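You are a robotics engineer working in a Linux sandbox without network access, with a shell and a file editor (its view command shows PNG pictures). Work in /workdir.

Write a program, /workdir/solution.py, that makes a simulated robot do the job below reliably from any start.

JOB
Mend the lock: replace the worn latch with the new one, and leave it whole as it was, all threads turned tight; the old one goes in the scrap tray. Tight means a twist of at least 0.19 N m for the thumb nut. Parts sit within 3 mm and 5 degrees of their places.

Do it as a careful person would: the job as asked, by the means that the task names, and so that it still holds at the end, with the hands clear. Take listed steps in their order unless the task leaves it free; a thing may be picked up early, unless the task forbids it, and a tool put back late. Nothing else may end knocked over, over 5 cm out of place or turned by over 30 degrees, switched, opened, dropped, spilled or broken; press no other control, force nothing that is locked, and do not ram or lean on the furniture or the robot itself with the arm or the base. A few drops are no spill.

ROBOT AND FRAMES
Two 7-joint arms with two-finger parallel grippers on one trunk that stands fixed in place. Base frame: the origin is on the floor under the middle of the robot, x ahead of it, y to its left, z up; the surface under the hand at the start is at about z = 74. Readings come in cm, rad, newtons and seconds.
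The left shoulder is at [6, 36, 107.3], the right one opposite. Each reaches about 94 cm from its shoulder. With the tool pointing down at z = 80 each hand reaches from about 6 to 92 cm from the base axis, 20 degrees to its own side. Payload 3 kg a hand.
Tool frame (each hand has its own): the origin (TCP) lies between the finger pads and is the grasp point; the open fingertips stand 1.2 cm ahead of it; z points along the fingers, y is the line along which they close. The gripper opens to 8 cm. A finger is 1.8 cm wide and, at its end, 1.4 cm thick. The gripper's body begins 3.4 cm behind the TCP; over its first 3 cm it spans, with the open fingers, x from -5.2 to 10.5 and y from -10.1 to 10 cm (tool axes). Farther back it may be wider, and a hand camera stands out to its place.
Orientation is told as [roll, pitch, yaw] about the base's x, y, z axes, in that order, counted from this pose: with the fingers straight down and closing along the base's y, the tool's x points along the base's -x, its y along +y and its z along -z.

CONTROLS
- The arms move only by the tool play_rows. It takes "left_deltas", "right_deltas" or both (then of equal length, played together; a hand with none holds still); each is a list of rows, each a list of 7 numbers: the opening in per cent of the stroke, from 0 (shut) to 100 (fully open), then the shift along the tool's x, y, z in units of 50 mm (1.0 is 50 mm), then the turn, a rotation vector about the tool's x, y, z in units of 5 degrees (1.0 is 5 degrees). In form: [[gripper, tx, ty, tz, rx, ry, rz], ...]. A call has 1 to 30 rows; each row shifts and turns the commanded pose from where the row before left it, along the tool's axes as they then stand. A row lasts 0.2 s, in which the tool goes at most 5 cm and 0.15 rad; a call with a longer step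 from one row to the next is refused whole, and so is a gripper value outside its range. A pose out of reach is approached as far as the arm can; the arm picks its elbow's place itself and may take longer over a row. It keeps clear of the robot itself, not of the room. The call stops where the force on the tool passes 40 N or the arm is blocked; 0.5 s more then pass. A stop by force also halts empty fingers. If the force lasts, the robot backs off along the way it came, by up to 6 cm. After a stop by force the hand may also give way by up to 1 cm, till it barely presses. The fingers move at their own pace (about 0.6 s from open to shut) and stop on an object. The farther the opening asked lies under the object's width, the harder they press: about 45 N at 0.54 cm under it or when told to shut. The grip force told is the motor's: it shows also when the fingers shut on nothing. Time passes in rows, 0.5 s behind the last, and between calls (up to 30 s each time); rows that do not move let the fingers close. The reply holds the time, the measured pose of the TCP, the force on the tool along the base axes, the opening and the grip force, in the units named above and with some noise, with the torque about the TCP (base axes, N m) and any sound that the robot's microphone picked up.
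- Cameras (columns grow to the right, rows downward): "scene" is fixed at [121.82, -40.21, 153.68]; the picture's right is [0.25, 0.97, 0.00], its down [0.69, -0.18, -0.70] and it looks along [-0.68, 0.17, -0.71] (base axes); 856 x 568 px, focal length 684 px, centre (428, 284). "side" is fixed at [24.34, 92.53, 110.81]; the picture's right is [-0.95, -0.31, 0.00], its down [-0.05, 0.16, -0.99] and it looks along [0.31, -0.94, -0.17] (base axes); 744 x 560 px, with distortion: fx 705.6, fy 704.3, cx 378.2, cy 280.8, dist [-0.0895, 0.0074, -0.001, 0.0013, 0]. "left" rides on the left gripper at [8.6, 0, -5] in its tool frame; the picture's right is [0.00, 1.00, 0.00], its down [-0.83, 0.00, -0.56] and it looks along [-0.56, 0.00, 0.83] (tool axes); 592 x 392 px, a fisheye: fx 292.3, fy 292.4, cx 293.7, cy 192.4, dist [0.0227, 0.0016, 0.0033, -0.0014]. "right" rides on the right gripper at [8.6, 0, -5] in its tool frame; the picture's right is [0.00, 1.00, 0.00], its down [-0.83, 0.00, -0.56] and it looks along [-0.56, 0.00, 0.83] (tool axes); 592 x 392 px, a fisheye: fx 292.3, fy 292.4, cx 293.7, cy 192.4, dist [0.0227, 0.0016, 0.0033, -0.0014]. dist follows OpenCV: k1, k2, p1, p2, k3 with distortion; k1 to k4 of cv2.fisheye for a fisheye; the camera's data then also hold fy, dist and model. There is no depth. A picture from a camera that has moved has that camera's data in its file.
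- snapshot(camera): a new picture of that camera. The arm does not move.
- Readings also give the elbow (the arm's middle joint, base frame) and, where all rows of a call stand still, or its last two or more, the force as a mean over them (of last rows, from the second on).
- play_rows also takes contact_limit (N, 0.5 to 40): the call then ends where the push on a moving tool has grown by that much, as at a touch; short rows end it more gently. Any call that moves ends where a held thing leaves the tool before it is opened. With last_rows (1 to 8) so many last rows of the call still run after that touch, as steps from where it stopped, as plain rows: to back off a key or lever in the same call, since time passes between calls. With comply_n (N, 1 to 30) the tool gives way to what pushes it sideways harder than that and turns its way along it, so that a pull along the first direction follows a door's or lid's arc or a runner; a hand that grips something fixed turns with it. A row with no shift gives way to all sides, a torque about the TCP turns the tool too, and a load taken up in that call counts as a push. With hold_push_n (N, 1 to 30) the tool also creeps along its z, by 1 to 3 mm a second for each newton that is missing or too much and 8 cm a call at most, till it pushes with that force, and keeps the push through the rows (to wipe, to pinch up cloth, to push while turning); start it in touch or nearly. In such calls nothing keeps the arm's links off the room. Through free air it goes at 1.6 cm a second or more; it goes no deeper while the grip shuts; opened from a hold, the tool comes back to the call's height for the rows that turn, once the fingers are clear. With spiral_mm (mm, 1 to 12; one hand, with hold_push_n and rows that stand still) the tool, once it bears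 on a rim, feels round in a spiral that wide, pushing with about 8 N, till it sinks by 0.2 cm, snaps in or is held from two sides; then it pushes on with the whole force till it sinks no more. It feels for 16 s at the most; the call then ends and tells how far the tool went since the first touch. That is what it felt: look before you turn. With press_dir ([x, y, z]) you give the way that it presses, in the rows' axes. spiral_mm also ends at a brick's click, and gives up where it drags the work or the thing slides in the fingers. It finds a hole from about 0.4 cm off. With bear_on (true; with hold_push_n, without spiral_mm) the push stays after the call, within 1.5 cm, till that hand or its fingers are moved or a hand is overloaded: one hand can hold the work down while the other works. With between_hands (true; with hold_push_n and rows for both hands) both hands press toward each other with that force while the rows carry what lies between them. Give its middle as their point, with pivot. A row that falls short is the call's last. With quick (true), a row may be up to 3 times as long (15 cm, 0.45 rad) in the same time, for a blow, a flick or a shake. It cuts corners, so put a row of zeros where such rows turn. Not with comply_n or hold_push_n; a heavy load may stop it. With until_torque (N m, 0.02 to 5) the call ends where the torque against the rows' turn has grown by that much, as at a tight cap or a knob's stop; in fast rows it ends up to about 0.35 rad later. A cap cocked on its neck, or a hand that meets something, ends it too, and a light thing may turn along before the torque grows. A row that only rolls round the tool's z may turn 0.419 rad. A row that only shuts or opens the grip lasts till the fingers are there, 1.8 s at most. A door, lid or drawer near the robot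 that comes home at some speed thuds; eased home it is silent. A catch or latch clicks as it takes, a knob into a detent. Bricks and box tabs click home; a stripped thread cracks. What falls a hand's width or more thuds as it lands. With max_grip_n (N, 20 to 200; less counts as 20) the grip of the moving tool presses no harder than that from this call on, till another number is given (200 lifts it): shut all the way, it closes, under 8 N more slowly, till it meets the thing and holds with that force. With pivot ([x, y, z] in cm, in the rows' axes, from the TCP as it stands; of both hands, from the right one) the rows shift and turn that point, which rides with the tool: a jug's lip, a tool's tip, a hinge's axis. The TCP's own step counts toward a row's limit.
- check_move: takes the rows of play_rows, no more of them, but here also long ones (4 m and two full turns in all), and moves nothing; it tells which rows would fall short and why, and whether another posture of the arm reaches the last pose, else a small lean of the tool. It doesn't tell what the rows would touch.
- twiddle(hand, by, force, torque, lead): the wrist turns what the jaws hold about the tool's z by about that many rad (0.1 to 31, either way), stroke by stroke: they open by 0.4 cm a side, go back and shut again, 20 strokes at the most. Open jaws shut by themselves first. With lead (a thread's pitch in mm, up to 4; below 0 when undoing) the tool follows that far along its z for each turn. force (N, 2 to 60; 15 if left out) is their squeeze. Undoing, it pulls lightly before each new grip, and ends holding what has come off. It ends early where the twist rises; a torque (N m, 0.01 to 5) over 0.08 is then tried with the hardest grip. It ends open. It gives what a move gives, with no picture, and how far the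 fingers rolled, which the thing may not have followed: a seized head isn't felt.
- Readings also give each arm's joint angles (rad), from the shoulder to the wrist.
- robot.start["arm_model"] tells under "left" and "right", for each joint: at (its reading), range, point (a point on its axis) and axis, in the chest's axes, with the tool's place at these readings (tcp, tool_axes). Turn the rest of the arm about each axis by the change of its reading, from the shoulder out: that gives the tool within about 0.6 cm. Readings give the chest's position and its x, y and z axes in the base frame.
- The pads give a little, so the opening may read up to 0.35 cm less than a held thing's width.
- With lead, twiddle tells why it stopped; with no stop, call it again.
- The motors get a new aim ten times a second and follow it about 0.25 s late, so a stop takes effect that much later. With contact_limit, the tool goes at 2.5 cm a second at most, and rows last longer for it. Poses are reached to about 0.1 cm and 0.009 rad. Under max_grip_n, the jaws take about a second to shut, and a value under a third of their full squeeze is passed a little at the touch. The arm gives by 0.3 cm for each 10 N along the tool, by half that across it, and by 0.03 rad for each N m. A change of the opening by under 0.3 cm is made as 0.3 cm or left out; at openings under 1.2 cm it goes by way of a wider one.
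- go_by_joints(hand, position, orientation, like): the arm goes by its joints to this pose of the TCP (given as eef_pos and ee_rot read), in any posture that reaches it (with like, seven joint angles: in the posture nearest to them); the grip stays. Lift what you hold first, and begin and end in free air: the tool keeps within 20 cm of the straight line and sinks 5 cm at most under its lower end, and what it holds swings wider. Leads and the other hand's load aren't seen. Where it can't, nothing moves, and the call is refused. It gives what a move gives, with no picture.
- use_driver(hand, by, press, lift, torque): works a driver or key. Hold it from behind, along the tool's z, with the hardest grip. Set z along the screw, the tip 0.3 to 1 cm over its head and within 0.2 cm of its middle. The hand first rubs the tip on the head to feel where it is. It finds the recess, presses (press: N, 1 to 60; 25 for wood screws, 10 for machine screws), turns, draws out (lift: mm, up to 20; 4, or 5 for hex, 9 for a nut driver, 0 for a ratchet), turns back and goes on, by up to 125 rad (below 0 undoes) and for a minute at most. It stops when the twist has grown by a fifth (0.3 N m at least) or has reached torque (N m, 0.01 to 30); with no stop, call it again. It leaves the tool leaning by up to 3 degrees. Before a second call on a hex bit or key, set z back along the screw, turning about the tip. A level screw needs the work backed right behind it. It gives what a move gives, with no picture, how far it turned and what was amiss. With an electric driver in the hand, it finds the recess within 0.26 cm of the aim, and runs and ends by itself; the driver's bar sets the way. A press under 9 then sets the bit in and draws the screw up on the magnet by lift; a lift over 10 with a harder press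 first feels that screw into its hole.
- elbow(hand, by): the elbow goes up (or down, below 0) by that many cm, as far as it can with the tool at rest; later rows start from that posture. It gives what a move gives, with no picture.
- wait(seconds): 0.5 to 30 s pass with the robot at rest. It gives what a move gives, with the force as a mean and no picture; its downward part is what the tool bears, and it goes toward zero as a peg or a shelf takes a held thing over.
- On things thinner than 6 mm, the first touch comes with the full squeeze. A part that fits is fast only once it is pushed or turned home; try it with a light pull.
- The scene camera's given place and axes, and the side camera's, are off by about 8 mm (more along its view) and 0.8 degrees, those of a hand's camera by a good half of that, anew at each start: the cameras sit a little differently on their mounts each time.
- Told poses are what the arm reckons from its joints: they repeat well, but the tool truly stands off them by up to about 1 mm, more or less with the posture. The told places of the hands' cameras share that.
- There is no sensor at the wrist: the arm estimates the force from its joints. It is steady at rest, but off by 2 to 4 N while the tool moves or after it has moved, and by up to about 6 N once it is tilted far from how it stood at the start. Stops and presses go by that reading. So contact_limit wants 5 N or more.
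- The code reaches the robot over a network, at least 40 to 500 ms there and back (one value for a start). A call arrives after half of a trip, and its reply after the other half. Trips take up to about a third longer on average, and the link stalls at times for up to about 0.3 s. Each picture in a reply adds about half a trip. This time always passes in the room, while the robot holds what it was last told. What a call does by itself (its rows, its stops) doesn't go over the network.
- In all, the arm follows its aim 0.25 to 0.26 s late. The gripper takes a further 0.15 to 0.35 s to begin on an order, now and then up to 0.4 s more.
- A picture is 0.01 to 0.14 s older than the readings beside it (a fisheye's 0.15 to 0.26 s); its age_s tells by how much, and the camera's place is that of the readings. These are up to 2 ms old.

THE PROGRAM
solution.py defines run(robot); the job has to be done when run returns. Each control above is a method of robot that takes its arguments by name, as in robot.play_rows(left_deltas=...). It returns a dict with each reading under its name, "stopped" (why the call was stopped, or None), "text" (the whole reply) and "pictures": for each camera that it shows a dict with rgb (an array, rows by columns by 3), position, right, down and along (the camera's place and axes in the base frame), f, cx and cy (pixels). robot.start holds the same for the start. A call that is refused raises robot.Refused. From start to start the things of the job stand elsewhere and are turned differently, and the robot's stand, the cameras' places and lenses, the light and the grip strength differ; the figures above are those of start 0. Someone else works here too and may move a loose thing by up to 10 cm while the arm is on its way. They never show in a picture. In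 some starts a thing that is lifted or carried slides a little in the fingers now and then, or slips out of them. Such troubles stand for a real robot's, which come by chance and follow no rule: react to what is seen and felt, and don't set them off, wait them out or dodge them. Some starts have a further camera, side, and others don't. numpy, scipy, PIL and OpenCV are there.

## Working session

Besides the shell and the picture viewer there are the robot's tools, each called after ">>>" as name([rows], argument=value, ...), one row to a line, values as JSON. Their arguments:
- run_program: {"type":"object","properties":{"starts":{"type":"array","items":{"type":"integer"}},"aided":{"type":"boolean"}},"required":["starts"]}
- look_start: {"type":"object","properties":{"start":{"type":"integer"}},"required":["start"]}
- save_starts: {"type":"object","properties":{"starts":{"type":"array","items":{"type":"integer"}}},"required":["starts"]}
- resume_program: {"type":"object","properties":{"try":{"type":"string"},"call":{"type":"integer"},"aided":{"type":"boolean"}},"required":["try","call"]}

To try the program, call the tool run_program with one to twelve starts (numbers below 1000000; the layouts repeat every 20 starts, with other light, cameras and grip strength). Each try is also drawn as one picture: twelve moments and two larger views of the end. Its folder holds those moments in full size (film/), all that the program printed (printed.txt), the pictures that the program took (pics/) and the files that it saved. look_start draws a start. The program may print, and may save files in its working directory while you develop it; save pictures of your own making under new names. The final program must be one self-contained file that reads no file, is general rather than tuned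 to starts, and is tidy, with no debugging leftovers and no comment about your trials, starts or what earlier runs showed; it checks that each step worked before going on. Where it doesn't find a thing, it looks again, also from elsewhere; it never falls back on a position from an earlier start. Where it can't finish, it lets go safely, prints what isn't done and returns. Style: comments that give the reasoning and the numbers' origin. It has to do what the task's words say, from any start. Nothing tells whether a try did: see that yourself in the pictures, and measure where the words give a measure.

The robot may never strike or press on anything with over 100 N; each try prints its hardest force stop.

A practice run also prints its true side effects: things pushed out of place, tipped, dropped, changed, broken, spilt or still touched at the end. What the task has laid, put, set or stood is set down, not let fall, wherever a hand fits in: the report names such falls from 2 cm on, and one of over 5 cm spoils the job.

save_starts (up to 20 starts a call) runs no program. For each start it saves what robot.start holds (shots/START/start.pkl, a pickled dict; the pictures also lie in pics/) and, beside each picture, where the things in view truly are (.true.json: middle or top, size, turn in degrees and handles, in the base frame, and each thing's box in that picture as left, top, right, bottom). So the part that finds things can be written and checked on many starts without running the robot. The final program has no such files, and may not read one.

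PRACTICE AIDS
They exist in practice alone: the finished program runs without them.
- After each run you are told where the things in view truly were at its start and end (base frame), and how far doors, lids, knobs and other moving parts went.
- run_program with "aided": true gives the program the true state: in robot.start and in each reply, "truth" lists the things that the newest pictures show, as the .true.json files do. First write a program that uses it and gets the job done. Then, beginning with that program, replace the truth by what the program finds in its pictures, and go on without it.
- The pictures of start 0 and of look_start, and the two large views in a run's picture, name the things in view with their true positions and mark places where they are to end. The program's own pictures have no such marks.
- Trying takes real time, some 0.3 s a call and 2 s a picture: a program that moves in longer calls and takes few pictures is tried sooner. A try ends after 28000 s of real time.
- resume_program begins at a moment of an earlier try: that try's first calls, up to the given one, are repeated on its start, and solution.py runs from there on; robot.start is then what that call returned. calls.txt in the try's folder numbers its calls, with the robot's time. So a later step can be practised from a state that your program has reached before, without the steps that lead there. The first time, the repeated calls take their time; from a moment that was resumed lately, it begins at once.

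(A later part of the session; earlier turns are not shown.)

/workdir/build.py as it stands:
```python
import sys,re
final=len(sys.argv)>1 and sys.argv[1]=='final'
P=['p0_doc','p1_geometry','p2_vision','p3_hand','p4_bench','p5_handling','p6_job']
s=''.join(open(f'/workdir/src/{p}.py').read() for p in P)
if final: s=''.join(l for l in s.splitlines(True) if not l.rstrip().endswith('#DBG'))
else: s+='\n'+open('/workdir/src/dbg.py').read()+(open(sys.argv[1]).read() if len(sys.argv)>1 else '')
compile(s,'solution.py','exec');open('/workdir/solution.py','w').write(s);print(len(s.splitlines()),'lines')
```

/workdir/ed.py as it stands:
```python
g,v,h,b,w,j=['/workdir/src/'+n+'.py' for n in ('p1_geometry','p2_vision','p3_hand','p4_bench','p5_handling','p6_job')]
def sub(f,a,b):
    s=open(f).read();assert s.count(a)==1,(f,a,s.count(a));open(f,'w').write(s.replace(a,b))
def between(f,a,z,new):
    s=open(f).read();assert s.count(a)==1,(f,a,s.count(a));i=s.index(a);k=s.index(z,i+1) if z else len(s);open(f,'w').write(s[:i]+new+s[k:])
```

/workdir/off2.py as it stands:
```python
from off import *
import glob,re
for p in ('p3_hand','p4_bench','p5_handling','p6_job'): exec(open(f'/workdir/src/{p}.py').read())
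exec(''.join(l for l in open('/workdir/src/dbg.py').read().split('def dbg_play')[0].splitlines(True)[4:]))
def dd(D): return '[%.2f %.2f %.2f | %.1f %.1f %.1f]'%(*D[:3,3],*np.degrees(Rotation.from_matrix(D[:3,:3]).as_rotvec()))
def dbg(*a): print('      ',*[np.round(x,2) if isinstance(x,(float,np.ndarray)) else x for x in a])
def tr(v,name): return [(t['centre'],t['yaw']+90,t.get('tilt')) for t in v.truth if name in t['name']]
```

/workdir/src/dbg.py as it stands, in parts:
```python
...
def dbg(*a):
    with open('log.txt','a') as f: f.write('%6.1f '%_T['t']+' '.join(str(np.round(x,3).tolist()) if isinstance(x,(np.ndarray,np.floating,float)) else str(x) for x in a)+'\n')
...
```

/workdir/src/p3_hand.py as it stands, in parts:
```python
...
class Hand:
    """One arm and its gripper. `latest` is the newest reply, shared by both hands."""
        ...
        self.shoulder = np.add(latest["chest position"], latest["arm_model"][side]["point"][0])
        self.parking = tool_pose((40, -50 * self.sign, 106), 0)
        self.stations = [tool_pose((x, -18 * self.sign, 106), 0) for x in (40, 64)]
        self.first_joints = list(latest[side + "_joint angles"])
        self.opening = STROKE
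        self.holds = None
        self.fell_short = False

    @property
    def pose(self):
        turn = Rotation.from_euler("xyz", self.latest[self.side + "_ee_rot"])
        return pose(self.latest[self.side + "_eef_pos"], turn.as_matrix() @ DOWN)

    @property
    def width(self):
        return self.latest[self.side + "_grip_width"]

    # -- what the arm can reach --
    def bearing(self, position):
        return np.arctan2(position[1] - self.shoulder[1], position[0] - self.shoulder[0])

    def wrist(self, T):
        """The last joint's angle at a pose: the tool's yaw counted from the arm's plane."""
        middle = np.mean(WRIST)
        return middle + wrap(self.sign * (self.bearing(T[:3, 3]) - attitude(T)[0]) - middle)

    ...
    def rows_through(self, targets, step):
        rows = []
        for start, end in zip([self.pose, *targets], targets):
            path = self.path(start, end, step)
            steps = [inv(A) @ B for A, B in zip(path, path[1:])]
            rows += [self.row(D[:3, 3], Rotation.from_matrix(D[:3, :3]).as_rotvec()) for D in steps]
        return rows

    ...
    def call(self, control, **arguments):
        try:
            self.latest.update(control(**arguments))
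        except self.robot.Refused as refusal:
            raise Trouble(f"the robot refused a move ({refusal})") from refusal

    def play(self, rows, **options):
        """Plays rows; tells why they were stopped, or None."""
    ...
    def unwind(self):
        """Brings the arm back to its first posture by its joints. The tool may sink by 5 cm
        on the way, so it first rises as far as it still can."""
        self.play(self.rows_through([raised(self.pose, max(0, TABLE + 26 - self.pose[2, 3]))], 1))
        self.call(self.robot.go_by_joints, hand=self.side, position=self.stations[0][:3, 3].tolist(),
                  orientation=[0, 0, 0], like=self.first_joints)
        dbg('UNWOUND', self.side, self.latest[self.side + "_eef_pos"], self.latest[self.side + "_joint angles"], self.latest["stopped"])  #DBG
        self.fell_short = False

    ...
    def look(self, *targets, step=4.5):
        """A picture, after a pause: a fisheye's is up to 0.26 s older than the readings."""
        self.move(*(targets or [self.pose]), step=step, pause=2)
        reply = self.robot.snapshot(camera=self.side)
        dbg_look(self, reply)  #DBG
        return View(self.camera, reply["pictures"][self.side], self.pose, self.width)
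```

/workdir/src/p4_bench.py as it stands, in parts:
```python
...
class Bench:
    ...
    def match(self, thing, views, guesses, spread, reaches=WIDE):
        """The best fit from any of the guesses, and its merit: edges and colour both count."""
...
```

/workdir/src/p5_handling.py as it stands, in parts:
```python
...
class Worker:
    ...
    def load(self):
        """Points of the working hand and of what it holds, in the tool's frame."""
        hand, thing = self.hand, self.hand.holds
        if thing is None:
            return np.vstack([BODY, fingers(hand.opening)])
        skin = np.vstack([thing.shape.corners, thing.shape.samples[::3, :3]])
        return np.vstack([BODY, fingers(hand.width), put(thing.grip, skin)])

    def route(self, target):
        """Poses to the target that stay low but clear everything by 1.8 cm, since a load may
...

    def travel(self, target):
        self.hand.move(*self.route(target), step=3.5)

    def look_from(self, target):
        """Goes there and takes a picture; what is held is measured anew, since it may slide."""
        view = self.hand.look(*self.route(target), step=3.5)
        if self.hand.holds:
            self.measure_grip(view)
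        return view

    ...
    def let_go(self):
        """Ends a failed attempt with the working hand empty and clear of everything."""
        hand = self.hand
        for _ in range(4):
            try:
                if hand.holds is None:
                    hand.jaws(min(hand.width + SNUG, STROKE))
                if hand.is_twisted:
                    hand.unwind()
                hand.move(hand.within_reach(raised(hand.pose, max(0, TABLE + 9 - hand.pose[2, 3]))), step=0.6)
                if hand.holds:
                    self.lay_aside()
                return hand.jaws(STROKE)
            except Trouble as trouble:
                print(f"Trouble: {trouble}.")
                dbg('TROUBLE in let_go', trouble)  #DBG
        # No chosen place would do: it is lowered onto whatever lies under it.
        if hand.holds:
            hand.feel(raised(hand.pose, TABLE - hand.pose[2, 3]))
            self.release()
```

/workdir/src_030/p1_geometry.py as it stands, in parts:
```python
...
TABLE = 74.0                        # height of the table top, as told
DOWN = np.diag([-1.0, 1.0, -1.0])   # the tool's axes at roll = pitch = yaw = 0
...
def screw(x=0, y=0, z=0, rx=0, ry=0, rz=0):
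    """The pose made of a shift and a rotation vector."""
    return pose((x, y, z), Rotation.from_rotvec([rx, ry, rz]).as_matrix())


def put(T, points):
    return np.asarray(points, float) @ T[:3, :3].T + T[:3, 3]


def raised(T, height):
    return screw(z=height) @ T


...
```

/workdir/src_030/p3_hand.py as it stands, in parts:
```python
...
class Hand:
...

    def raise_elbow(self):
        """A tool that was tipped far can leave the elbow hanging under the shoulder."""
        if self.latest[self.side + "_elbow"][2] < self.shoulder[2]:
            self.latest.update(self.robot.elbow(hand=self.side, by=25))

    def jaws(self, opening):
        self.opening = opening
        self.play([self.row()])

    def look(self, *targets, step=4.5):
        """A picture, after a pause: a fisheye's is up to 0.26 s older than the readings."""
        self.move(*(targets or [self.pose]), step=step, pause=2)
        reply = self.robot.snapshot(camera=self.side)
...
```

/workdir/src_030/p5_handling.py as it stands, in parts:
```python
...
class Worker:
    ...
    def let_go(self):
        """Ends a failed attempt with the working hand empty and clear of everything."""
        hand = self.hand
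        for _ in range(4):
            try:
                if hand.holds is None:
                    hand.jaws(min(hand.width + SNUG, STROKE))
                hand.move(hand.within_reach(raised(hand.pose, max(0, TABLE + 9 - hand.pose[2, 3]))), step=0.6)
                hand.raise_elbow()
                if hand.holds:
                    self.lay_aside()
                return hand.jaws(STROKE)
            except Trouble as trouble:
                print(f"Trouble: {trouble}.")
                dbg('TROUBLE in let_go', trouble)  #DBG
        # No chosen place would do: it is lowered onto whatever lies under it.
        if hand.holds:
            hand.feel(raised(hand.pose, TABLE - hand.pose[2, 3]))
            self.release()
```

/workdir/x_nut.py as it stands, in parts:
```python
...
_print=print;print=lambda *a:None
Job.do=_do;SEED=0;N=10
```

View /workdir/runs/034_start174/film.png

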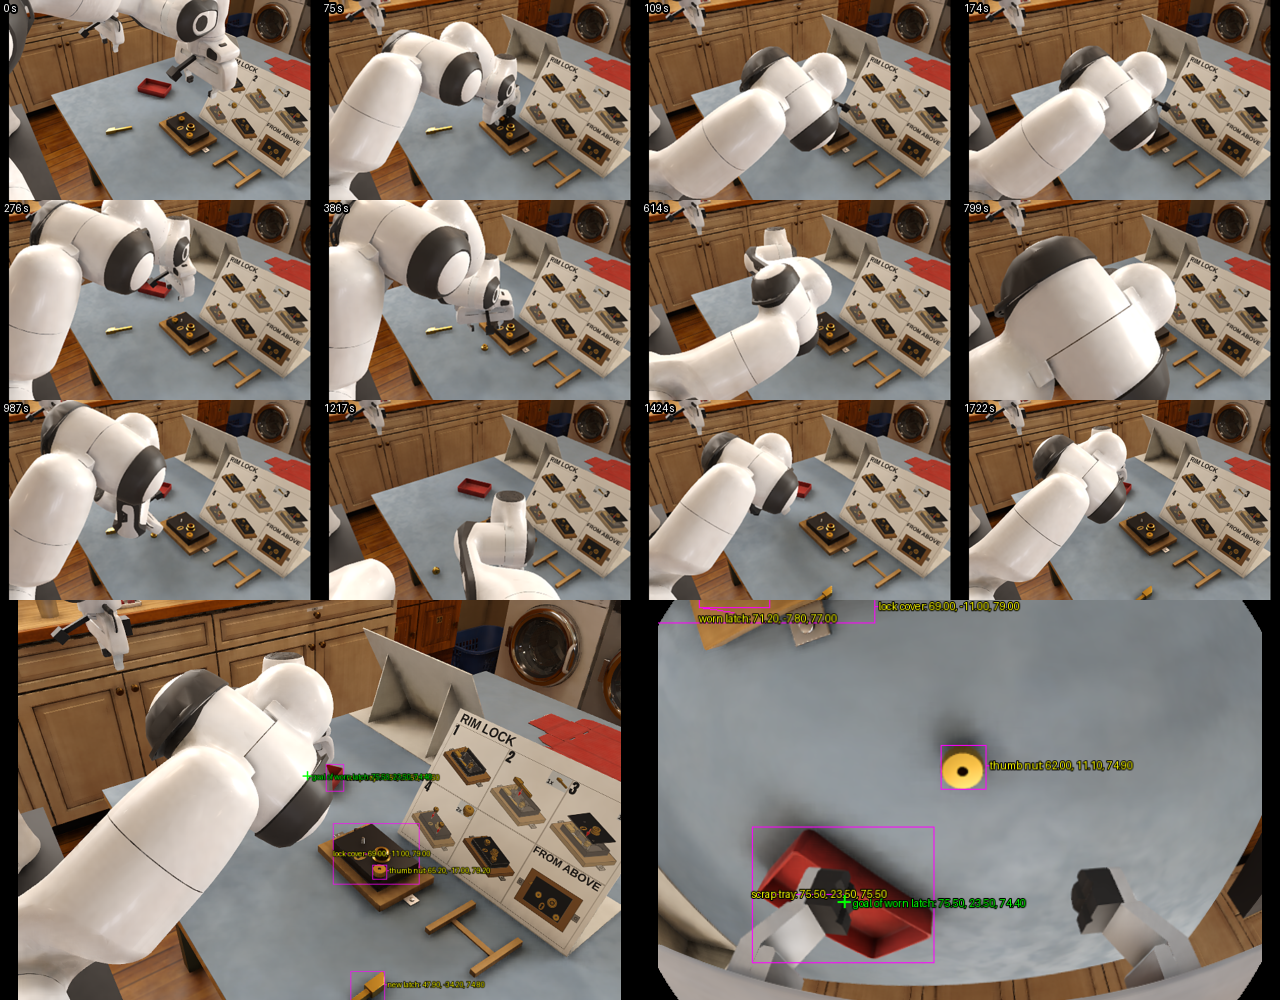

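```bash
cd /workdir && cat > t22.py <<'E'
from off2 import *
S=pickle.load(open('shots/0/start.pkl','rb'))
H={s[0]:Hand(None,s,S) for s in ('left','right')}
def elbow(h,T,z,j7):
    axis,b=T[:3,2],h.bearing(T[:3,3]);o=np.array([np.cos(b),np.sin(b),0]);o-=axis*(o@axis)
    W=T[:3,3]-8.8*o/norm(o)-20.7*axis-h.shoulder;d=min(norm(W),71.8);u=W/norm(W);a=(32.66**2-39.28**2+d*d)/2/d;r=np.sqrt(32.66**2-a*a)
    up=np.array([0,0,1])-u*u[2];up/=norm(up);side=np.cross(u,up)*h.sign
    c=np.clip((z-h.shoulder[2]-a*u[2])/(r*up[2]),-1,1);s=np.sqrt(1-c*c)
    sg=1 if j7-h.wrist(T)>0 else -1
    return np.degrees(np.arccos(c))*sg,h.shoulder+a*u+r*(c*up+s*side*sg)
def scan(files,only=None):
    out=[]
    for f in files:
        for l in open(f):
            m=re.match(r'\s*(\S+)\s+#\d+ ([lr]) \d+ .*?\[(.*?)\] \[(.*?)\] F .* el (\S+) j (\S+) (\S+)',l)
            if m and (not only or only in l):
                T=pose(eval(m[3]),Rotation.from_euler('xyz',eval(m[4])).as_matrix()@DOWN)
                sw,E=elbow(H[m[2]],T,float(m[5]),float(m[7]));out.append((round(sw),E.round().tolist(),T[:3,3].round().tolist(),f[5:-8],m[1],m[2]))
    return out
o=scan(glob.glob('runs/*/log.txt'),'leant')
for x in o[:4]+o[4::6]:print(x)
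o=scan(glob.glob('runs/025*/log.txt')+glob.glob('runs/030*/log.txt'))
for s in 'rl':
    q=[x for x in o if x[5]==s];print(s,np.percentile([x[0] for x in q],[0,1,10,50,90,99,100]),np.percentile([abs(x[1][1]) for x in q],[50,90,99,100]))
    print(sorted(q,key=lambda x:-abs(x[1][1]))[:40:8])
E
python3 t22.py; grep -h leant runs/018_start18/log.txt runs/022_start43/log.txt runs/033*/log.txt | cut -c1-330; python3 - <<'E'
import json,glob
for s in (14,19,18,3,1):
    for f in sorted(glob.glob(f'/workdir/shots/{s}/pics/*.json')):
        d=json.load(open(f))
        if 'true' not in f and ('scene' in f or 'side' in f): print(s,f[-12:],d.get('position'))
    print(set((t['name'],tuple(t.get('centre',()))) for f in glob.glob(f'/workdir/shots/{s}/pics/*.true.json') for t in json.load(open(f))['things'] if not any(n in t['name'] for n in('latch','nut','cover','scrap'))))
E
```

```text
(71, [19.0, -64.0, 118.0], [53.0, -26.0, 94.0], '022_start43', '1028.7', 'r')
(72, [20.0, -65.0, 115.0], [50.0, -34.0, 82.0], '034_start174', '1191.1', 'r')
(72, [20.0, -64.0, 115.0], [50.0, -34.0, 82.0], '034_start174', '1192.0', 'r')
(71, [21.0, -64.0, 116.0], [50.0, -32.0, 82.0], '034_start174', '1194.3', 'r')
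(70, [19.0, -64.0, 117.0], [50.0, -33.0, 84.0], '034_start174', '1199.0', 'r')
(70, [19.0, -64.0, 117.0], [50.0, -33.0, 85.0], '034_start174', '1205.1', 'r')
(70, [19.0, -64.0, 117.0], [50.0, -32.0, 85.0], '034_start174', '1211.5', 'r')
(70, [19.0, -64.0, 117.0], [50.0, -32.0, 85.0], '034_start174', '1217.5', 'r')
(67, [20.0, -63.0, 119.0], [50.0, -31.0, 86.0], '034_start174', '1240.7', 'r')
(59, [18.0, -62.0, 123.0], [50.0, -34.0, 87.0], '034_start174', '1265.1', 'r')
(62, [12.0, -66.0, 120.0], [50.0, -37.0, 83.0], '034_start179', '594.8', 'r')
(72, [12.0, -66.0, 120.0], [45.0, -34.0, 100.0], '034_start179', '857.8', 'r')
(54, [13.0, -60.0, 128.0], [50.0, -33.0, 98.0], '033_start163', '1591.5', 'r')
r [-66. -56.  -8.  13.  45.  51.  62.] [34. 44. 48. 51.]
[(42, [30.0, -51.0, 125.0], [60.0, -27.0, 80.0], '030_start140', '267.4', 'r'), (42, [30.0, -51.0, 125.0], [60.0, -27.0, 80.0], '030_start140', '296.1', 'r'), (42, [29.0, -51.0, 125.0], [60.0, -27.0, 80.0], '030_start140', '340.5', 'r'), (42, [30.0, -50.0, 125.0], [60.0, -27.0, 80.0], '030_start140', '255.6', 'r'), (44, [31.0, -49.0, 124.0], [60.0, -22.0, 80.0], '025_start109', '245.5', 'r')]
l [-16.  -12.    2.3  28.   37.   47.   51. ] [30. 37. 47. 47.]
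[(36, [30.0, 47.0, 127.0], [60.0, 25.0, 80.0], '030_start138', '473.4', 'l'), (38, [36.0, 41.0, 120.0], [72.0, 18.0, 80.0], '030_start130', '498.2', 'l'), (37, [36.0, 40.0, 120.0], [72.0, 18.0, 80.0], '030_start130', '510.4', 'l'), (-3, [-2.0, 38.0, 139.0], [40.0, 18.0, 106.0], '030_start134', '4.3', 'l'), (-6, [-2.0, 37.0, 139.0], [40.0, 18.0, 106.0], '025_start104', '5.4', 'l')]
1066.0   #592 r 24  [41.97, -40.16, 78.5] [-0.529, -0.131, 1.522] F [0.5, -2.5, 1.3] tz -0.19 w 2.52 34.9 j -2.098 0.194 STOP stopped in row 15 (right hand): the arm was blocked (forearm on something outside); the commanded pose is now  the right forearm leant on something, up to 23 N stops so far: 2, the hardest at 40 N
1028.7   #551 r 22  [52.54, -26.25, 94.29] [-0.234, -0.312, 0.911] F [1.3, -0.4, 1.2] tz 0.12 w 8.0 0.0 el 118.5 j 1.656 0.288 STOP stopped in row 13 (right hand): the arm was blocked (upper arm on something outside); the commanded pose is no the right upper arm leant on something, up to 31 N stops so far: 3, the hardest at 40 N
1030.0   #589 r 27  [43.89, -34.15, 101.15] [0.005, -0.005, 0.363] F [0.8, -0.1, -0.2] tz -0.2 w 8.0 0.0 el 125.5 j 2.014 0.426 STOP stopped in row 22 (right hand): the arm was blocked (forearm on something outside); the commanded pose is now  the right forearm leant on something, up to 54 N stops so far: 1
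1365.9   #596 r 19  [51.15, -30.86, 96.36] [-0.003, -0.01, 0.545] F [0.5, 0.5, 1.3] tz 0.06 w 7.98 0.2 el 120.39 j 1.747 0.382 STOP stopped in row 12 (right hand): the arm was blocked (forearm on something outside); the commanded pose is now  the right forearm leant on something, up to 44 N hardest press of base, trunk or arm so
1591.5   #668 r 21  [49.71, -33.16, 98.23] [-0.003, -0.007, 0.464] F [1.2, 0.2, 0.0] tz 0.11 w 7.98 0.1 el 128.2 j 1.82 0.305 STOP stopped in row 14 (right hand): the arm was blocked (forearm on something outside); the commanded pose is now  the right forearm leant on something, up to 37 N hardest press of base, trunk or arm so 
14 0_scene.json [112.69, -18.67, 165.67]
14 00_side.json [-13.03, -106.4, 143.23]
{('leaflet', (90.8, -26.0, 87.3))}
19 0_scene.json [110.59, 10.01, 158.26]
19 00_side.json [2.18, -85.82, 114.32]
{('leaflet', (84.3, -22.4, 87.3))}
18 0_scene.json [7.7, 63.35, 145.18]
18 00_side.json [12.4, 117.27, 117.66]
set()
3 0_scene.json [43.95, -84.81, 136.42]
3 00_side.json [11.24, 59.9, 121.22]
set()
1 0_scene.json [10.19, -63.39, 140.33]
1 00_side.json [65.3, 73.32, 111.22]
{('leaflet', (90.9, -25.2, 87.3))}
```

```bash
cd /workdir && python3 - <<'E'
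from ed import *
between(h,'    @property\n    def is_twisted','        self.play(self.rows_through([raised(self.pose, max(0, TABLE + 26',
'''    def raise_elbow(self):
        """Rows let the elbow drift out of the arm's plane, toward what stands beside the robot."""
        elbow = np.subtract(self.latest[self.side + "_elbow"], self.shoulder)
        if abs(put(screw(rz=-self.bearing(self.pose[:3, 3])), elbow)[1]) > 18:   # about 45 degrees
            self.call(self.robot.elbow, hand=self.side, by=25)
            dbg('ELBOW', self.side, elbow + self.shoulder, '->', self.latest[self.side + "_elbow"], self.latest[self.side + "_joint angles"], self.latest["stopped"])  #DBG

    def unwind(self):
        """A tool that was tipped far can leave the wrist flipped, so that rows fall short. By
        its joints the arm gets back to its first posture; since the tool may sink by 5 cm
        on that way, it first rises as far as it still can."""
''')
sub(w,'''                if hand.is_twisted:
                    hand.unwind()
''','''                hand.raise_elbow()
                if hand.fell_short:
                    hand.unwind()
''')
sub(w,'''    def travel(self, target):
''','''    def travel(self, target):
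        self.hand.raise_elbow()
''')
sub(w,'''        view = self.hand.look(*self.route(target), step=3.5)
''','''        self.hand.raise_elbow()
        view = self.hand.look(*self.route(target), step=3.5)
''')
E
sed -i 's/SEED=0;N=10/SEED=0;N=8/' x_nut.py; python3 build.py x_nut.py
```

```text
1838 lines
```

>>> run_program(starts=[173,174,176,179], aided=true)

```text
start 173: the program ran to its end; ended at 1332 s after 733 calls; force stops 0; side effects: none; picture: runs/036_start173/film.png
truly, at the start (base frame, cm): new latch middle [39.7, -4.3, 74.8], turned -129.0 degrees; lock cover middle [59.0, -11.0, 79.0], turned -90.0 degrees; thumb nut middle [58.6, -7.6, 79.2], turned -90.0 degrees; thumb nut middle [55.2, -17.0, 79.2], turned -90.0 degrees; worn latch middle [61.2, -7.8, 77.0], turned -90.0 degrees; lock scrap top [58.5, 17.9, 74.4], turned 109.0 degrees; cover rest middle [62.0, -35.5, 74.6], turned -90.0 degrees; scrap tray middle [58.5, 17.9, 75.5], turned 109.0 degrees; leaflet middle [91.9, -22.3, 87.3], turned -103.0 degrees
truly, at the end (base frame, cm): new latch middle [39.7, -4.3, 74.8], turned -129.0 degrees; lock cover middle [59.0, -11.0, 79.0], turned -90.0 degrees; thumb nut middle [47.0, 19.4, 74.9], turned -19.0 degrees; thumb nut middle [55.2, -17.0, 79.2], turned -90.0 degrees; worn latch middle [61.2, -7.8, 77.0], turned -90.0 degrees; lock scrap top [58.5, 17.9, 74.4], turned 109.0 degrees; scrap tray middle [58.5, 17.9, 75.5], turned 109.0 degrees
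[16, 102, 17, 57, 18, 156, 48, 223]

start 174: the program ran to its end; ended at 1250 s after 659 calls; force stops 0; side effects: none; picture: runs/036_start174/film.png
truly, at the start (base frame, cm): new latch middle [46.4, 5.9, 74.8], turned -18.0 degrees; lock cover middle [69.0, -11.0, 79.0], turned -90.0 degrees; thumb nut middle [68.6, -7.6, 79.2], turned -90.0 degrees; thumb nut middle [65.2, -17.0, 79.2], turned -90.0 degrees; worn latch middle [71.2, -7.8, 77.0], turned -90.0 degrees; lock scrap top [75.5, 23.5, 74.4], turned 121.0 degrees; cover rest middle [72.0, -35.5, 74.6], turned -90.0 degrees; scrap tray middle [75.5, 23.5, 75.5], turned 121.0 degrees; leaflet middle [90.8, -26.0, 87.3], turned -87.0 degrees
truly, at the end (base frame, cm): new latch middle [46.4, 5.9, 74.8], turned -18.0 degrees; lock cover middle [69.0, -11.0, 79.0], turned -90.0 degrees; thumb nut middle [61.9, 11.0, 74.9], turned -15.0 degrees; thumb nut middle [65.2, -17.0, 79.2], turned -90.0 degrees; worn latch middle [71.2, -7.8, 77.0], turned -90.0 degrees; lock scrap top [75.5, 23.5, 74.4], turned 121.0 degrees; scrap tray middle [75.5, 23.5, 75.5], turned 121.0 degrees
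[57, 61, 154, 102, 98, 125, 64, 59]

start 176: the program ran to its end; ended at 1134 s after 601 calls; force stops 0; side effects: none; picture: runs/036_start176/film.png
truly, at the start (base frame, cm): new latch middle [51.1, 7.1, 74.8], turned 158.0 degrees; lock cover middle [59.0, -11.0, 79.0], turned -90.0 degrees; thumb nut middle [58.6, -7.6, 79.2], turned -90.0 degrees; thumb nut middle [55.2, -17.0, 79.2], turned -90.0 degrees; worn latch middle [61.2, -7.8, 77.0], turned -90.0 degrees; lock scrap top [75.9, 11.9, 74.4], turned -92.0 degrees; cover rest middle [62.0, -35.5, 74.6], turned -90.0 degrees; scrap tray middle [75.9, 11.9, 75.5], turned -92.0 degrees; leaflet middle [89.5, -24.1, 87.3], turned -104.0 degrees
truly, at the end (base frame, cm): new latch middle [51.1, 7.1, 74.8], turned 158.0 degrees; lock cover middle [59.0, -11.0, 79.0], turned -90.0 degrees; thumb nut middle [47.0, -25.0, 74.9], turned -39.0 degrees; thumb nut middle [55.2, -17.0, 79.2], turned -90.0 degrees; worn latch middle [61.2, -7.8, 77.0], turned -90.0 degrees; lock scrap top [76.3, 12.0, 74.4], turned -91.0 degrees; cover rest middle [62.0, -35.5, 74.6], turned -90.0 degrees; leaflet middle [89.5, -24.1, 87.3], turned -104.0 degrees
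[16, 61, 93, 16, 179, 60, 127, 45]

start 179: the program ran to its end; ended at 1896 s after 1129 calls; force stops 1, the hardest at 40 N; side effects: none; picture: runs/036_start179/film.png
truly, at the start (base frame, cm): new latch middle [37.8, 6.9, 74.8], turned 173.0 degrees; lock cover middle [59.0, -11.0, 79.0], turned -90.0 degrees; thumb nut middle [58.6, -7.6, 79.2], turned -90.0 degrees; thumb nut middle [55.2, -17.0, 79.2], turned -90.0 degrees; worn latch middle [61.2, -7.8, 77.0], turned -90.0 degrees; lock scrap top [70.9, 16.2, 74.4], turned -57.0 degrees; scrap tray middle [70.9, 16.2, 75.5], turned -57.0 degrees; cover rest middle [62.0, -35.5, 74.6], turned -90.0 degrees; leaflet middle [84.3, -22.4, 87.3], turned -79.0 degrees
truly, at the end (base frame, cm): new latch middle [37.8, 6.9, 74.8], turned 173.0 degrees; lock cover middle [59.0, -11.0, 79.0], turned -90.0 degrees; thumb nut middle [44.0, -10.0, 74.9], turned 63.0 degrees; thumb nut middle [55.2, -17.0, 79.2], turned -90.0 degrees; worn latch middle [61.2, -7.8, 77.0], turned -90.0 degrees; lock scrap top [70.9, 16.2, 74.4], turned -57.0 degrees; cover rest middle [63.3, -39.4, 74.6], turned -78.0 degrees; scrap tray middle [70.9, 16.2, 75.5], turned -57.0 degrees; leaflet middle [84.3, -22.4, 87.3], turned -79.0 degrees
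[137, 322, 172, 57, 16, 15, 591, 90]
```

```bash
cd /workdir; grep -c leant runs/036*/log.txt; grep -c ELBOW runs/036*/log.txt; grep -h UNWOUND runs/036*/log.txt | cut -c1-150; grep -h ELBOW runs/036_start174/log.txt | head -8 | cut -c1-170; F='s/new l\[[^]]*\] y\S+ t\S+ ?//; s/(lock |worn |scrap)\[[^]]*\] y\S+ t\S+ ?//g; s/thumb\[55.2, -17.0, 79.2\] y0.0 t0//'; awk '/DROP/{n++} n==7' runs/036_start179/log.txt | awk '/LOOK/{l=$0} /stand up|plan |drag/{print l; print} /TROUBLE|RECOV|DROP/{print}' | sed -E "$F" | cut -c1-165 | head -60
```

```text
runs/036_start173/log.txt:0
runs/036_start174/log.txt:0
runs/036_start176/log.txt:0
runs/036_start179/log.txt:0
runs/036_start173/log.txt:5
runs/036_start174/log.txt:4
runs/036_start176/log.txt:9
runs/036_start179/log.txt:8
 989.5 UNWOUND right [39.98, -18.04, 106.04] [-0.082, -0.571, 0.532, 2.583, 0.312, 1.082, 0.227] None
 588.3 UNWOUND right [40.04, -18.02, 106.05] [0.368, -0.494, 0.11, 2.592, 0.063, 1.042, 0.436] None
1721.0 UNWOUND left [40.02, 18.04, 105.98] [0.457, -0.494, 0.028, 2.597, 0.017, 1.033, 0.471] None
 419.1 ELBOW right [31.09, -40.61, 127.7] -> [24.01, -27.3, 133.09] [0.382, 0.407, 0.166, 2.365, -1.484, 0.298, 2.04] None
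 456.7 ELBOW right [31.91, -39.81, 126.89] -> [24.79, -26.61, 132.29] [0.389, 0.447, 0.188, 2.354, -0.23, 0.351, -2.505] None
 965.1 ELBOW right [16.41, -8.41, 121.3] -> [20.79, -12.11, 123.9] [1.141, 0.801, -0.433, 2.334, 0.422, -0.559, -2.772] None
1026.3 ELBOW right [34.79, -42.59, 121.11] -> [28.97, -29.18, 129.49] [0.157, 0.585, 0.391, 2.079, -0.021, 0.892, -2.627] None
1179.3 DROP (51.59 -14.73 82.23 y14.8 t0.5)
1197.3   #702 LOOK 133 thumb[46.0, -12.1, 74.9] y104.0 t180  cover[63.3, -39.4, 74.6] y12.0 t0 
1197.3 stand up (46.02 -12.07 75.75 y0.7 t179.4) 3.179 (46.95 -24.97 75.78 y145.1 t112.4) right [46.034, -12.069, 75.689] askew 0.003 -3.063 [0.06, -0.768] [-0.178, 
1245.1   #728 LOOK 137 thumb[46.5, -24.3, 75.1] y31.0 t52  cover[63.3, -39.4, 74.6] y12.0 t0
1245.1 stand up (45.83 -24.08 74.58 y6.0 t52.4) 1.752 (46.11 -24.58 74.66 y4.6 t52.4) right [46.729, -24.472, 75.672] askew 0.0 -0.413 [-0.169, -0.385] [-0.178, -0.3
1287.8   #752 LOOK 141 thumb[46.8, -24.8, 75.1] y33.0 t52  cover[63.3, -39.4, 74.6] y12.0 t0
1287.8 stand up (46.13 -24.53 74.53 y5.3 t53.1) 2.563 (46.10 -24.58 74.66 y4.3 t53.1) right [47.031, -24.932, 75.622] askew 0.0 -0.421 [-0.172, -0.383] [-0.178, -0.3
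1324.2   #773 LOOK 145 thumb[46.7, -24.8, 75.1] y33.0 t52  cover[63.3, -39.4, 74.6] y12.0 t0
1324.2 stand up (46.05 -24.61 74.57 y4.4 t52.9) 2.009 (46.10 -24.58 74.66 y2.3 t52.9) right [46.962, -24.994, 75.656] askew 0.0 -0.401 [-0.164, -0.387] [-0.178, -0.3
1361.5   #798 LOOK 149 thumb[46.7, -24.8, 75.1] y33.0 t52  cover[63.3, -39.4, 74.6] y12.0 t0
1361.5 stand up (45.95 -24.54 74.65 y3.0 t53.3) 1.563 (46.10 -24.58 74.67 y1.2 t53.3) right [46.865, -24.936, 75.738] askew 0.0 -0.405 [-0.166, -0.386] [-0.178, -0.3
1397.9   #823 LOOK 153 thumb[46.8, -24.9, 75.1] y32.0 t52  cover[63.3, -39.4, 74.6] y12.0 t0
1397.9 stand up (46.17 -24.61 74.62 y1.3 t53.2) 1.56 (46.10 -24.58 74.66 y1.3 t53.2) right [47.066, -25.036, 75.707] askew 0.0 -0.438 [-0.178, -0.38] [-0.178, -0.38]
1435.2   #848 LOOK 157 thumb[46.8, -24.7, 75.1] y31.0 t52  cover[63.3, -39.4, 74.6] y12.0 t0
1435.2 stand up (46.20 -24.42 74.55 y2.0 t53.1) 2.422 (46.10 -24.58 74.66 y3.2 t53.1) right [47.087, -24.859, 75.635] askew 0.0 -0.459 [-0.186, -0.377] [-0.178, -0.3
1470.1   #870 LOOK 161 thumb[46.7, -24.8, 75.1] y33.0 t52  cover[63.3, -39.4, 74.6] y12.0 t0
1470.1 stand up (46.07 -24.49 74.56 y3.4 t53.4) 2.185 (46.10 -24.58 74.67 y2.5 t53.4) right [46.982, -24.902, 75.646] askew 0.0 -0.423 [-0.172, -0.383] [-0.178, -0.3
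1504.4   #892 LOOK 165 thumb[46.8, -24.8, 75.1] y34.0 t52  cover[63.3, -39.4, 74.6] y12.0 t0
1504.4 stand up (46.07 -24.61 74.59 y2.8 t52.9) 1.63 (46.10 -24.58 74.66 y-0.4 t52.9) right [46.99, -24.983, 75.68] askew 0.0 -0.382 [-0.157, -0.39] [-0.178, -0.38]
1538.4   #913 LOOK 169 thumb[46.8, -24.9, 75.1] y37.0 t55  cover[63.3, -39.4, 74.6] y12.0 t0
1538.4 stand up (46.07 -24.62 74.62 y0.0 t56.1) 2.57 (46.07 -24.56 74.69 y2.6 t56.1) right [46.983, -25.097, 75.681] askew 0.0 -0.482 [-0.195, -0.372] [-0.178, -0.38
1575.9   #938 LOOK 173 thumb[46.8, -24.8, 75.1] y41.0 t55  cover[63.3, -39.4, 74.6] y12.0 t0
1575.9 stand up (46.11 -24.43 74.57 y3.7 t57.3) 2.667 (46.06 -24.56 74.70 y3.2 t57.3) right [47.057, -24.864, 75.622] askew 0.0 -0.429 [-0.175, -0.382] [-0.178, -0.3
1613.0   #963 LOOK 177 thumb[46.6, -24.7, 75.1] y40.0 t55  cover[63.3, -39.4, 74.6] y12.0 t0
1613.0 stand up (45.96 -24.36 74.61 y3.5 t57.7) 2.083 (46.05 -24.56 74.70 y3.6 t57.7) right [46.91, -24.805, 75.659] askew 0.0 -0.44 [-0.179, -0.38] [-0.178, -0.38]
1647.1   #984 LOOK 181 thumb[46.7, -24.8, 75.1] y40.0 t55  cover[63.3, -39.4, 74.6] y12.0 t0
1647.1 stand up (46.06 -24.43 74.52 y3.2 t57.2) 2.981 (37.85 -17.03 74.70 y109.6 t57.2) left [47.004, -24.875, 75.57] askew 0.0 2.706 [-0.325, -0.698] [0.761, -0.114
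1719.4 TROUBLE the left hand did not get where it was sent
1738.1   #1026 LOOK 190 thumb[38.0, -16.2, 75.1] y147.0 t55  cover[63.3, -39.4, 74.6] y12.0 t0
1738.1 stand up (38.02 -17.01 74.56 y110.4 t57.6) 0.962 (46.52 -24.78 74.36 y-6.1 t33.5) right [38.159, -15.972, 75.611] askew 0.0 1.434 [0.0, 0.0] [-0.178, -0.38]
1774.3 RECOVERED 591
1781.9   #1053 LOOK 196 thumb[46.4, -24.6, 74.9] y49.0 t0  cover[63.3, -39.4, 74.6] y12.0 t0
1781.9 plan thumb nut (46.40 -24.64 73.99 y-11.8 t0.0) cost 0.368 right [0.00 0.00 1.45 | -0.0 -0.0 -0.0] stop None
```

```bash
cd /workdir && F='s/new l\[[^]]*\] y\S+ t\S+ ?//; s/(lock |worn |scrap)\[[^]]*\] y\S+ t\S+ ?//g; s/thumb\[55.2, -17.0, 79.2\] y0.0 t0//'; awk '/DROP/{n++} n>=2 && n<=3' runs/036_start179/log.txt | awk '/LOOK/{l=$0} /stand up|plan |drag/{print l; print} /TROUBLE|RECOV|DROP|passed its limit at 40/{print}' | sed -E "$F" | cut -c1-200 | head -44; grep chart runs/036_start179/log.txt | cut -c1-120
```

```text
 407.8 DROP (56.32 -22.24 78.86 y-40.4 t27.6)
 429.1   #254 LOOK 40 thumb[59.5, -30.8, 75.1] y-38.0 t51  cover[63.0, -38.2, 74.6] y9.0 t0
 429.1 stand up (59.03 -30.30 74.61 y13.7 t51.7) 4.262 (52.70 -37.62 74.46 y155.8 t37.6) right [59.65, -31.028, 75.712] askew 0.555 3.04 [0.043, 0.418] [0.0, 0.0]
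 446.1 TROUBLE the thumb nut gave the fingers no hold
 461.3   #269 LOOK 43 thumb[59.5, -30.8, 75.1] y-38.0 t51  cover[63.0, -38.2, 74.6] y9.0 t0
 461.3 stand up (59.12 -30.24 74.56 y10.8 t51.9) 4.84 (53.35 -36.22 74.65 y-53.1 t51.9) right [59.666, -30.893, 75.663] askew 0.76 0.394 [0.0, 0.0] [0.0, 0.0]
 471.8 TROUBLE the thumb nut gave the fingers no hold
 472.8   #277 r 1  [59.78, -30.88, 76.42] [0.002, -0.002, 0.4] F [0.5, 0.0, 0.7] tz -0.13 w 4.06 0.1 el 129.81 j 0.126 -0.18 STOP stopped in row 1 (right hand): the force on the tool passed its limit 
 483.2   #283 LOOK 46 thumb[59.5, -30.8, 75.1] y-38.0 t51  cover[63.0, -38.2, 74.6] y9.0 t0
 483.2 stand up (59.07 -30.29 74.63 y11.0 t51.6) 5.465 (50.38 -36.35 74.71 y13.8 t37.5) right [59.08, -30.956, 75.731] askew 0.554 -0.113 [0.0, 0.0] [-0.01, -0.42]
 495.1 TROUBLE the thumb nut gave the fingers no hold
 505.9   #297 LOOK 49 thumb[59.5, -30.8, 75.1] y-38.0 t51  cover[63.1, -38.2, 74.6] y9.0 t0
 505.9 stand up (59.03 -30.30 74.63 y11.6 t51.6) 5.48 (53.33 -37.94 74.16 y166.4 t32.4) right [60.205, -31.262, 75.728] askew 0.392 2.782 [0.148, 0.393] [0.0, 0.0]
 520.5 TROUBLE the thumb nut gave the fingers no hold
 535.4   #313 LOOK 52 thumb[59.5, -30.8, 75.1] y-38.0 t51  cover[63.1, -38.2, 74.6] y9.0 t0
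 535.4 stand up (59.08 -30.25 74.63 y8.3 t52.1) 5.871 (49.47 -36.23 74.31 y-1.0 t43.8) right [60.258, -30.85, 75.723] askew 0.684 0.137 [0.0, 0.0] [-0.01, -0.42]
 546.9 TROUBLE the thumb nut gave the fingers no hold
 558.2   #327 LOOK 55 thumb[59.5, -30.8, 75.1] y-38.0 t51  cover[63.2, -38.3, 74.6] y9.0 t0
 558.2 stand up (59.08 -30.27 74.57 y8.1 t51.8) 5.607 (49.59 -36.74 74.36 y36.0 t29.0) right [59.69, -31.03, 75.665] askew 0.203 -0.632 [0.0, 0.0] [-0.01, -0.42]
 572.0 TROUBLE the thumb nut gave the fingers no hold
 582.9   #343 LOOK 58 thumb[59.5, -30.8, 75.1] y-38.0 t51  cover[63.2, -38.3, 74.6] y9.0 t0
 582.9 stand up (59.06 -30.30 74.62 y8.7 t51.9) 5.996 (53.80 -36.62 74.65 y-56.7 t51.9) right [59.076, -31.182, 75.715] askew 0.76 0.42 [0.0, 0.0] [0.0, 0.0]
 594.5 TROUBLE the thumb nut gave the fingers no hold
 606.3   #358 LOOK 61 thumb[59.5, -30.8, 75.1] y-38.0 t51  cover[63.3, -38.5, 74.6] y9.0 t0
 606.3 stand up (59.04 -30.31 74.65 y8.6 t52.1) 6.987 (47.15 -31.40 74.65 y-168.9 t52.1) right [59.174, -30.718, 75.745] askew 0.204 2.519 [-0.449, -0.626] [0.421, 0.644]
 619.5 TROUBLE the thumb nut gave the fingers no hold
 634.5   #373 LOOK 64 thumb[59.5, -30.8, 75.1] y-38.0 t51  cover[63.3, -38.7, 74.6] y11.0 t0
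 634.5 stand up (59.08 -30.25 74.60 y7.8 t52.3) 8.288 (52.70 -37.63 74.47 y151.1 t38.1) right [59.69, -30.997, 75.694] askew 0.559 3.02 [0.051, 0.417] [0.0, 0.0]
 649.6 TROUBLE the thumb nut gave the fingers no hold
 664.8   #389 LOOK 67 thumb[59.5, -30.8, 75.1] y-38.0 t51  cover[63.3, -38.7, 74.6] y11.0 t0
 664.8 stand up (59.04 -30.27 74.64 y6.7 t52.1) 8.605 (53.80 -36.60 74.55 y-67.3 t63.9) right [60.03, -30.551, 75.736] askew 0.79 0.67 [-0.478, 0.603] [0.0, 0.0]
 701.0   #411 LOOK 71 thumb[53.3, -36.8, 75.1] y264.0 t55  cover[63.3, -39.4, 74.6] y12.0 t0
 701.0 stand up (54.02 -36.56 74.71 y-67.9 t57.8) 0.967 (53.40 -37.35 74.36 y-126.6 t33.7) right [53.029, -36.899, 75.759] askew 0.0 0.332 [0.137, -0.397] [0.0, 0.0]
 735.9 RECOVERED 322
 743.5   #438 LOOK 77 thumb[53.7, -37.4, 74.9] y215.0 t0  cover[63.3, -39.4, 74.6] y12.0 t0
 743.5 plan thumb nut (53.66 -37.49 73.99 y-122.7 t0.0) cost 0.468 right [0.00 -0.00 1.45 | -0.0 -0.0 60.0] stop None
 756.9 TROUBLE the thumb nut gave the fingers no hold
 767.7   #454 LOOK 80 thumb[53.7, -37.4, 74.9] y215.0 t0  cover[63.3, -39.4, 74.6] y12.0 t0
 767.7 plan thumb nut (53.65 -37.47 74.00 y-122.4 t0.0) cost 0.518 right [-0.00 0.00 1.45 | -0.0 -0.0 90.0] stop None
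 787.9 DROP (52.08 -7.82 80.71 y-85.8 t0.5)
 806.5   #477 LOOK 85 thumb[47.9, -7.8, 74.9] y98.0 t180  cover[63.3, -39.4, 74.6] y12.0 t0
 806.5 stand up (47.90 -7.83 75.78 y0.8 t179.4) 3.169 (46.94 -24.99 75.78 y116.6 t112.0) right [47.902, -7.842, 75.716] askew 0.009 -2.838 [0.23, -0.735] [-0.178, -0.38]
 855.3   #501 LOOK 89 thumb[46.3, -24.9, 75.1] y96.0 t52  cover[63.3, -39.4, 74.6] y12.0 t0
 855.3 stand up (45.61 -24.59 74.62 y6.9 t53.3) 1.563 (46.10 -24.58 74.66 y9.5 t53.3) right [46.494, -25.05, 75.712] askew 0.0 -0.484 [-0.196, -0.372] [-0.178, -0.38]
  14.3 chart lock(59.10 -11.68 73.99 y-0.0 t0.0) cover rest(62.28 -36.37 74.00 y-0.1 t0.0) scrap tray(71.06 15.53 73.99 
```

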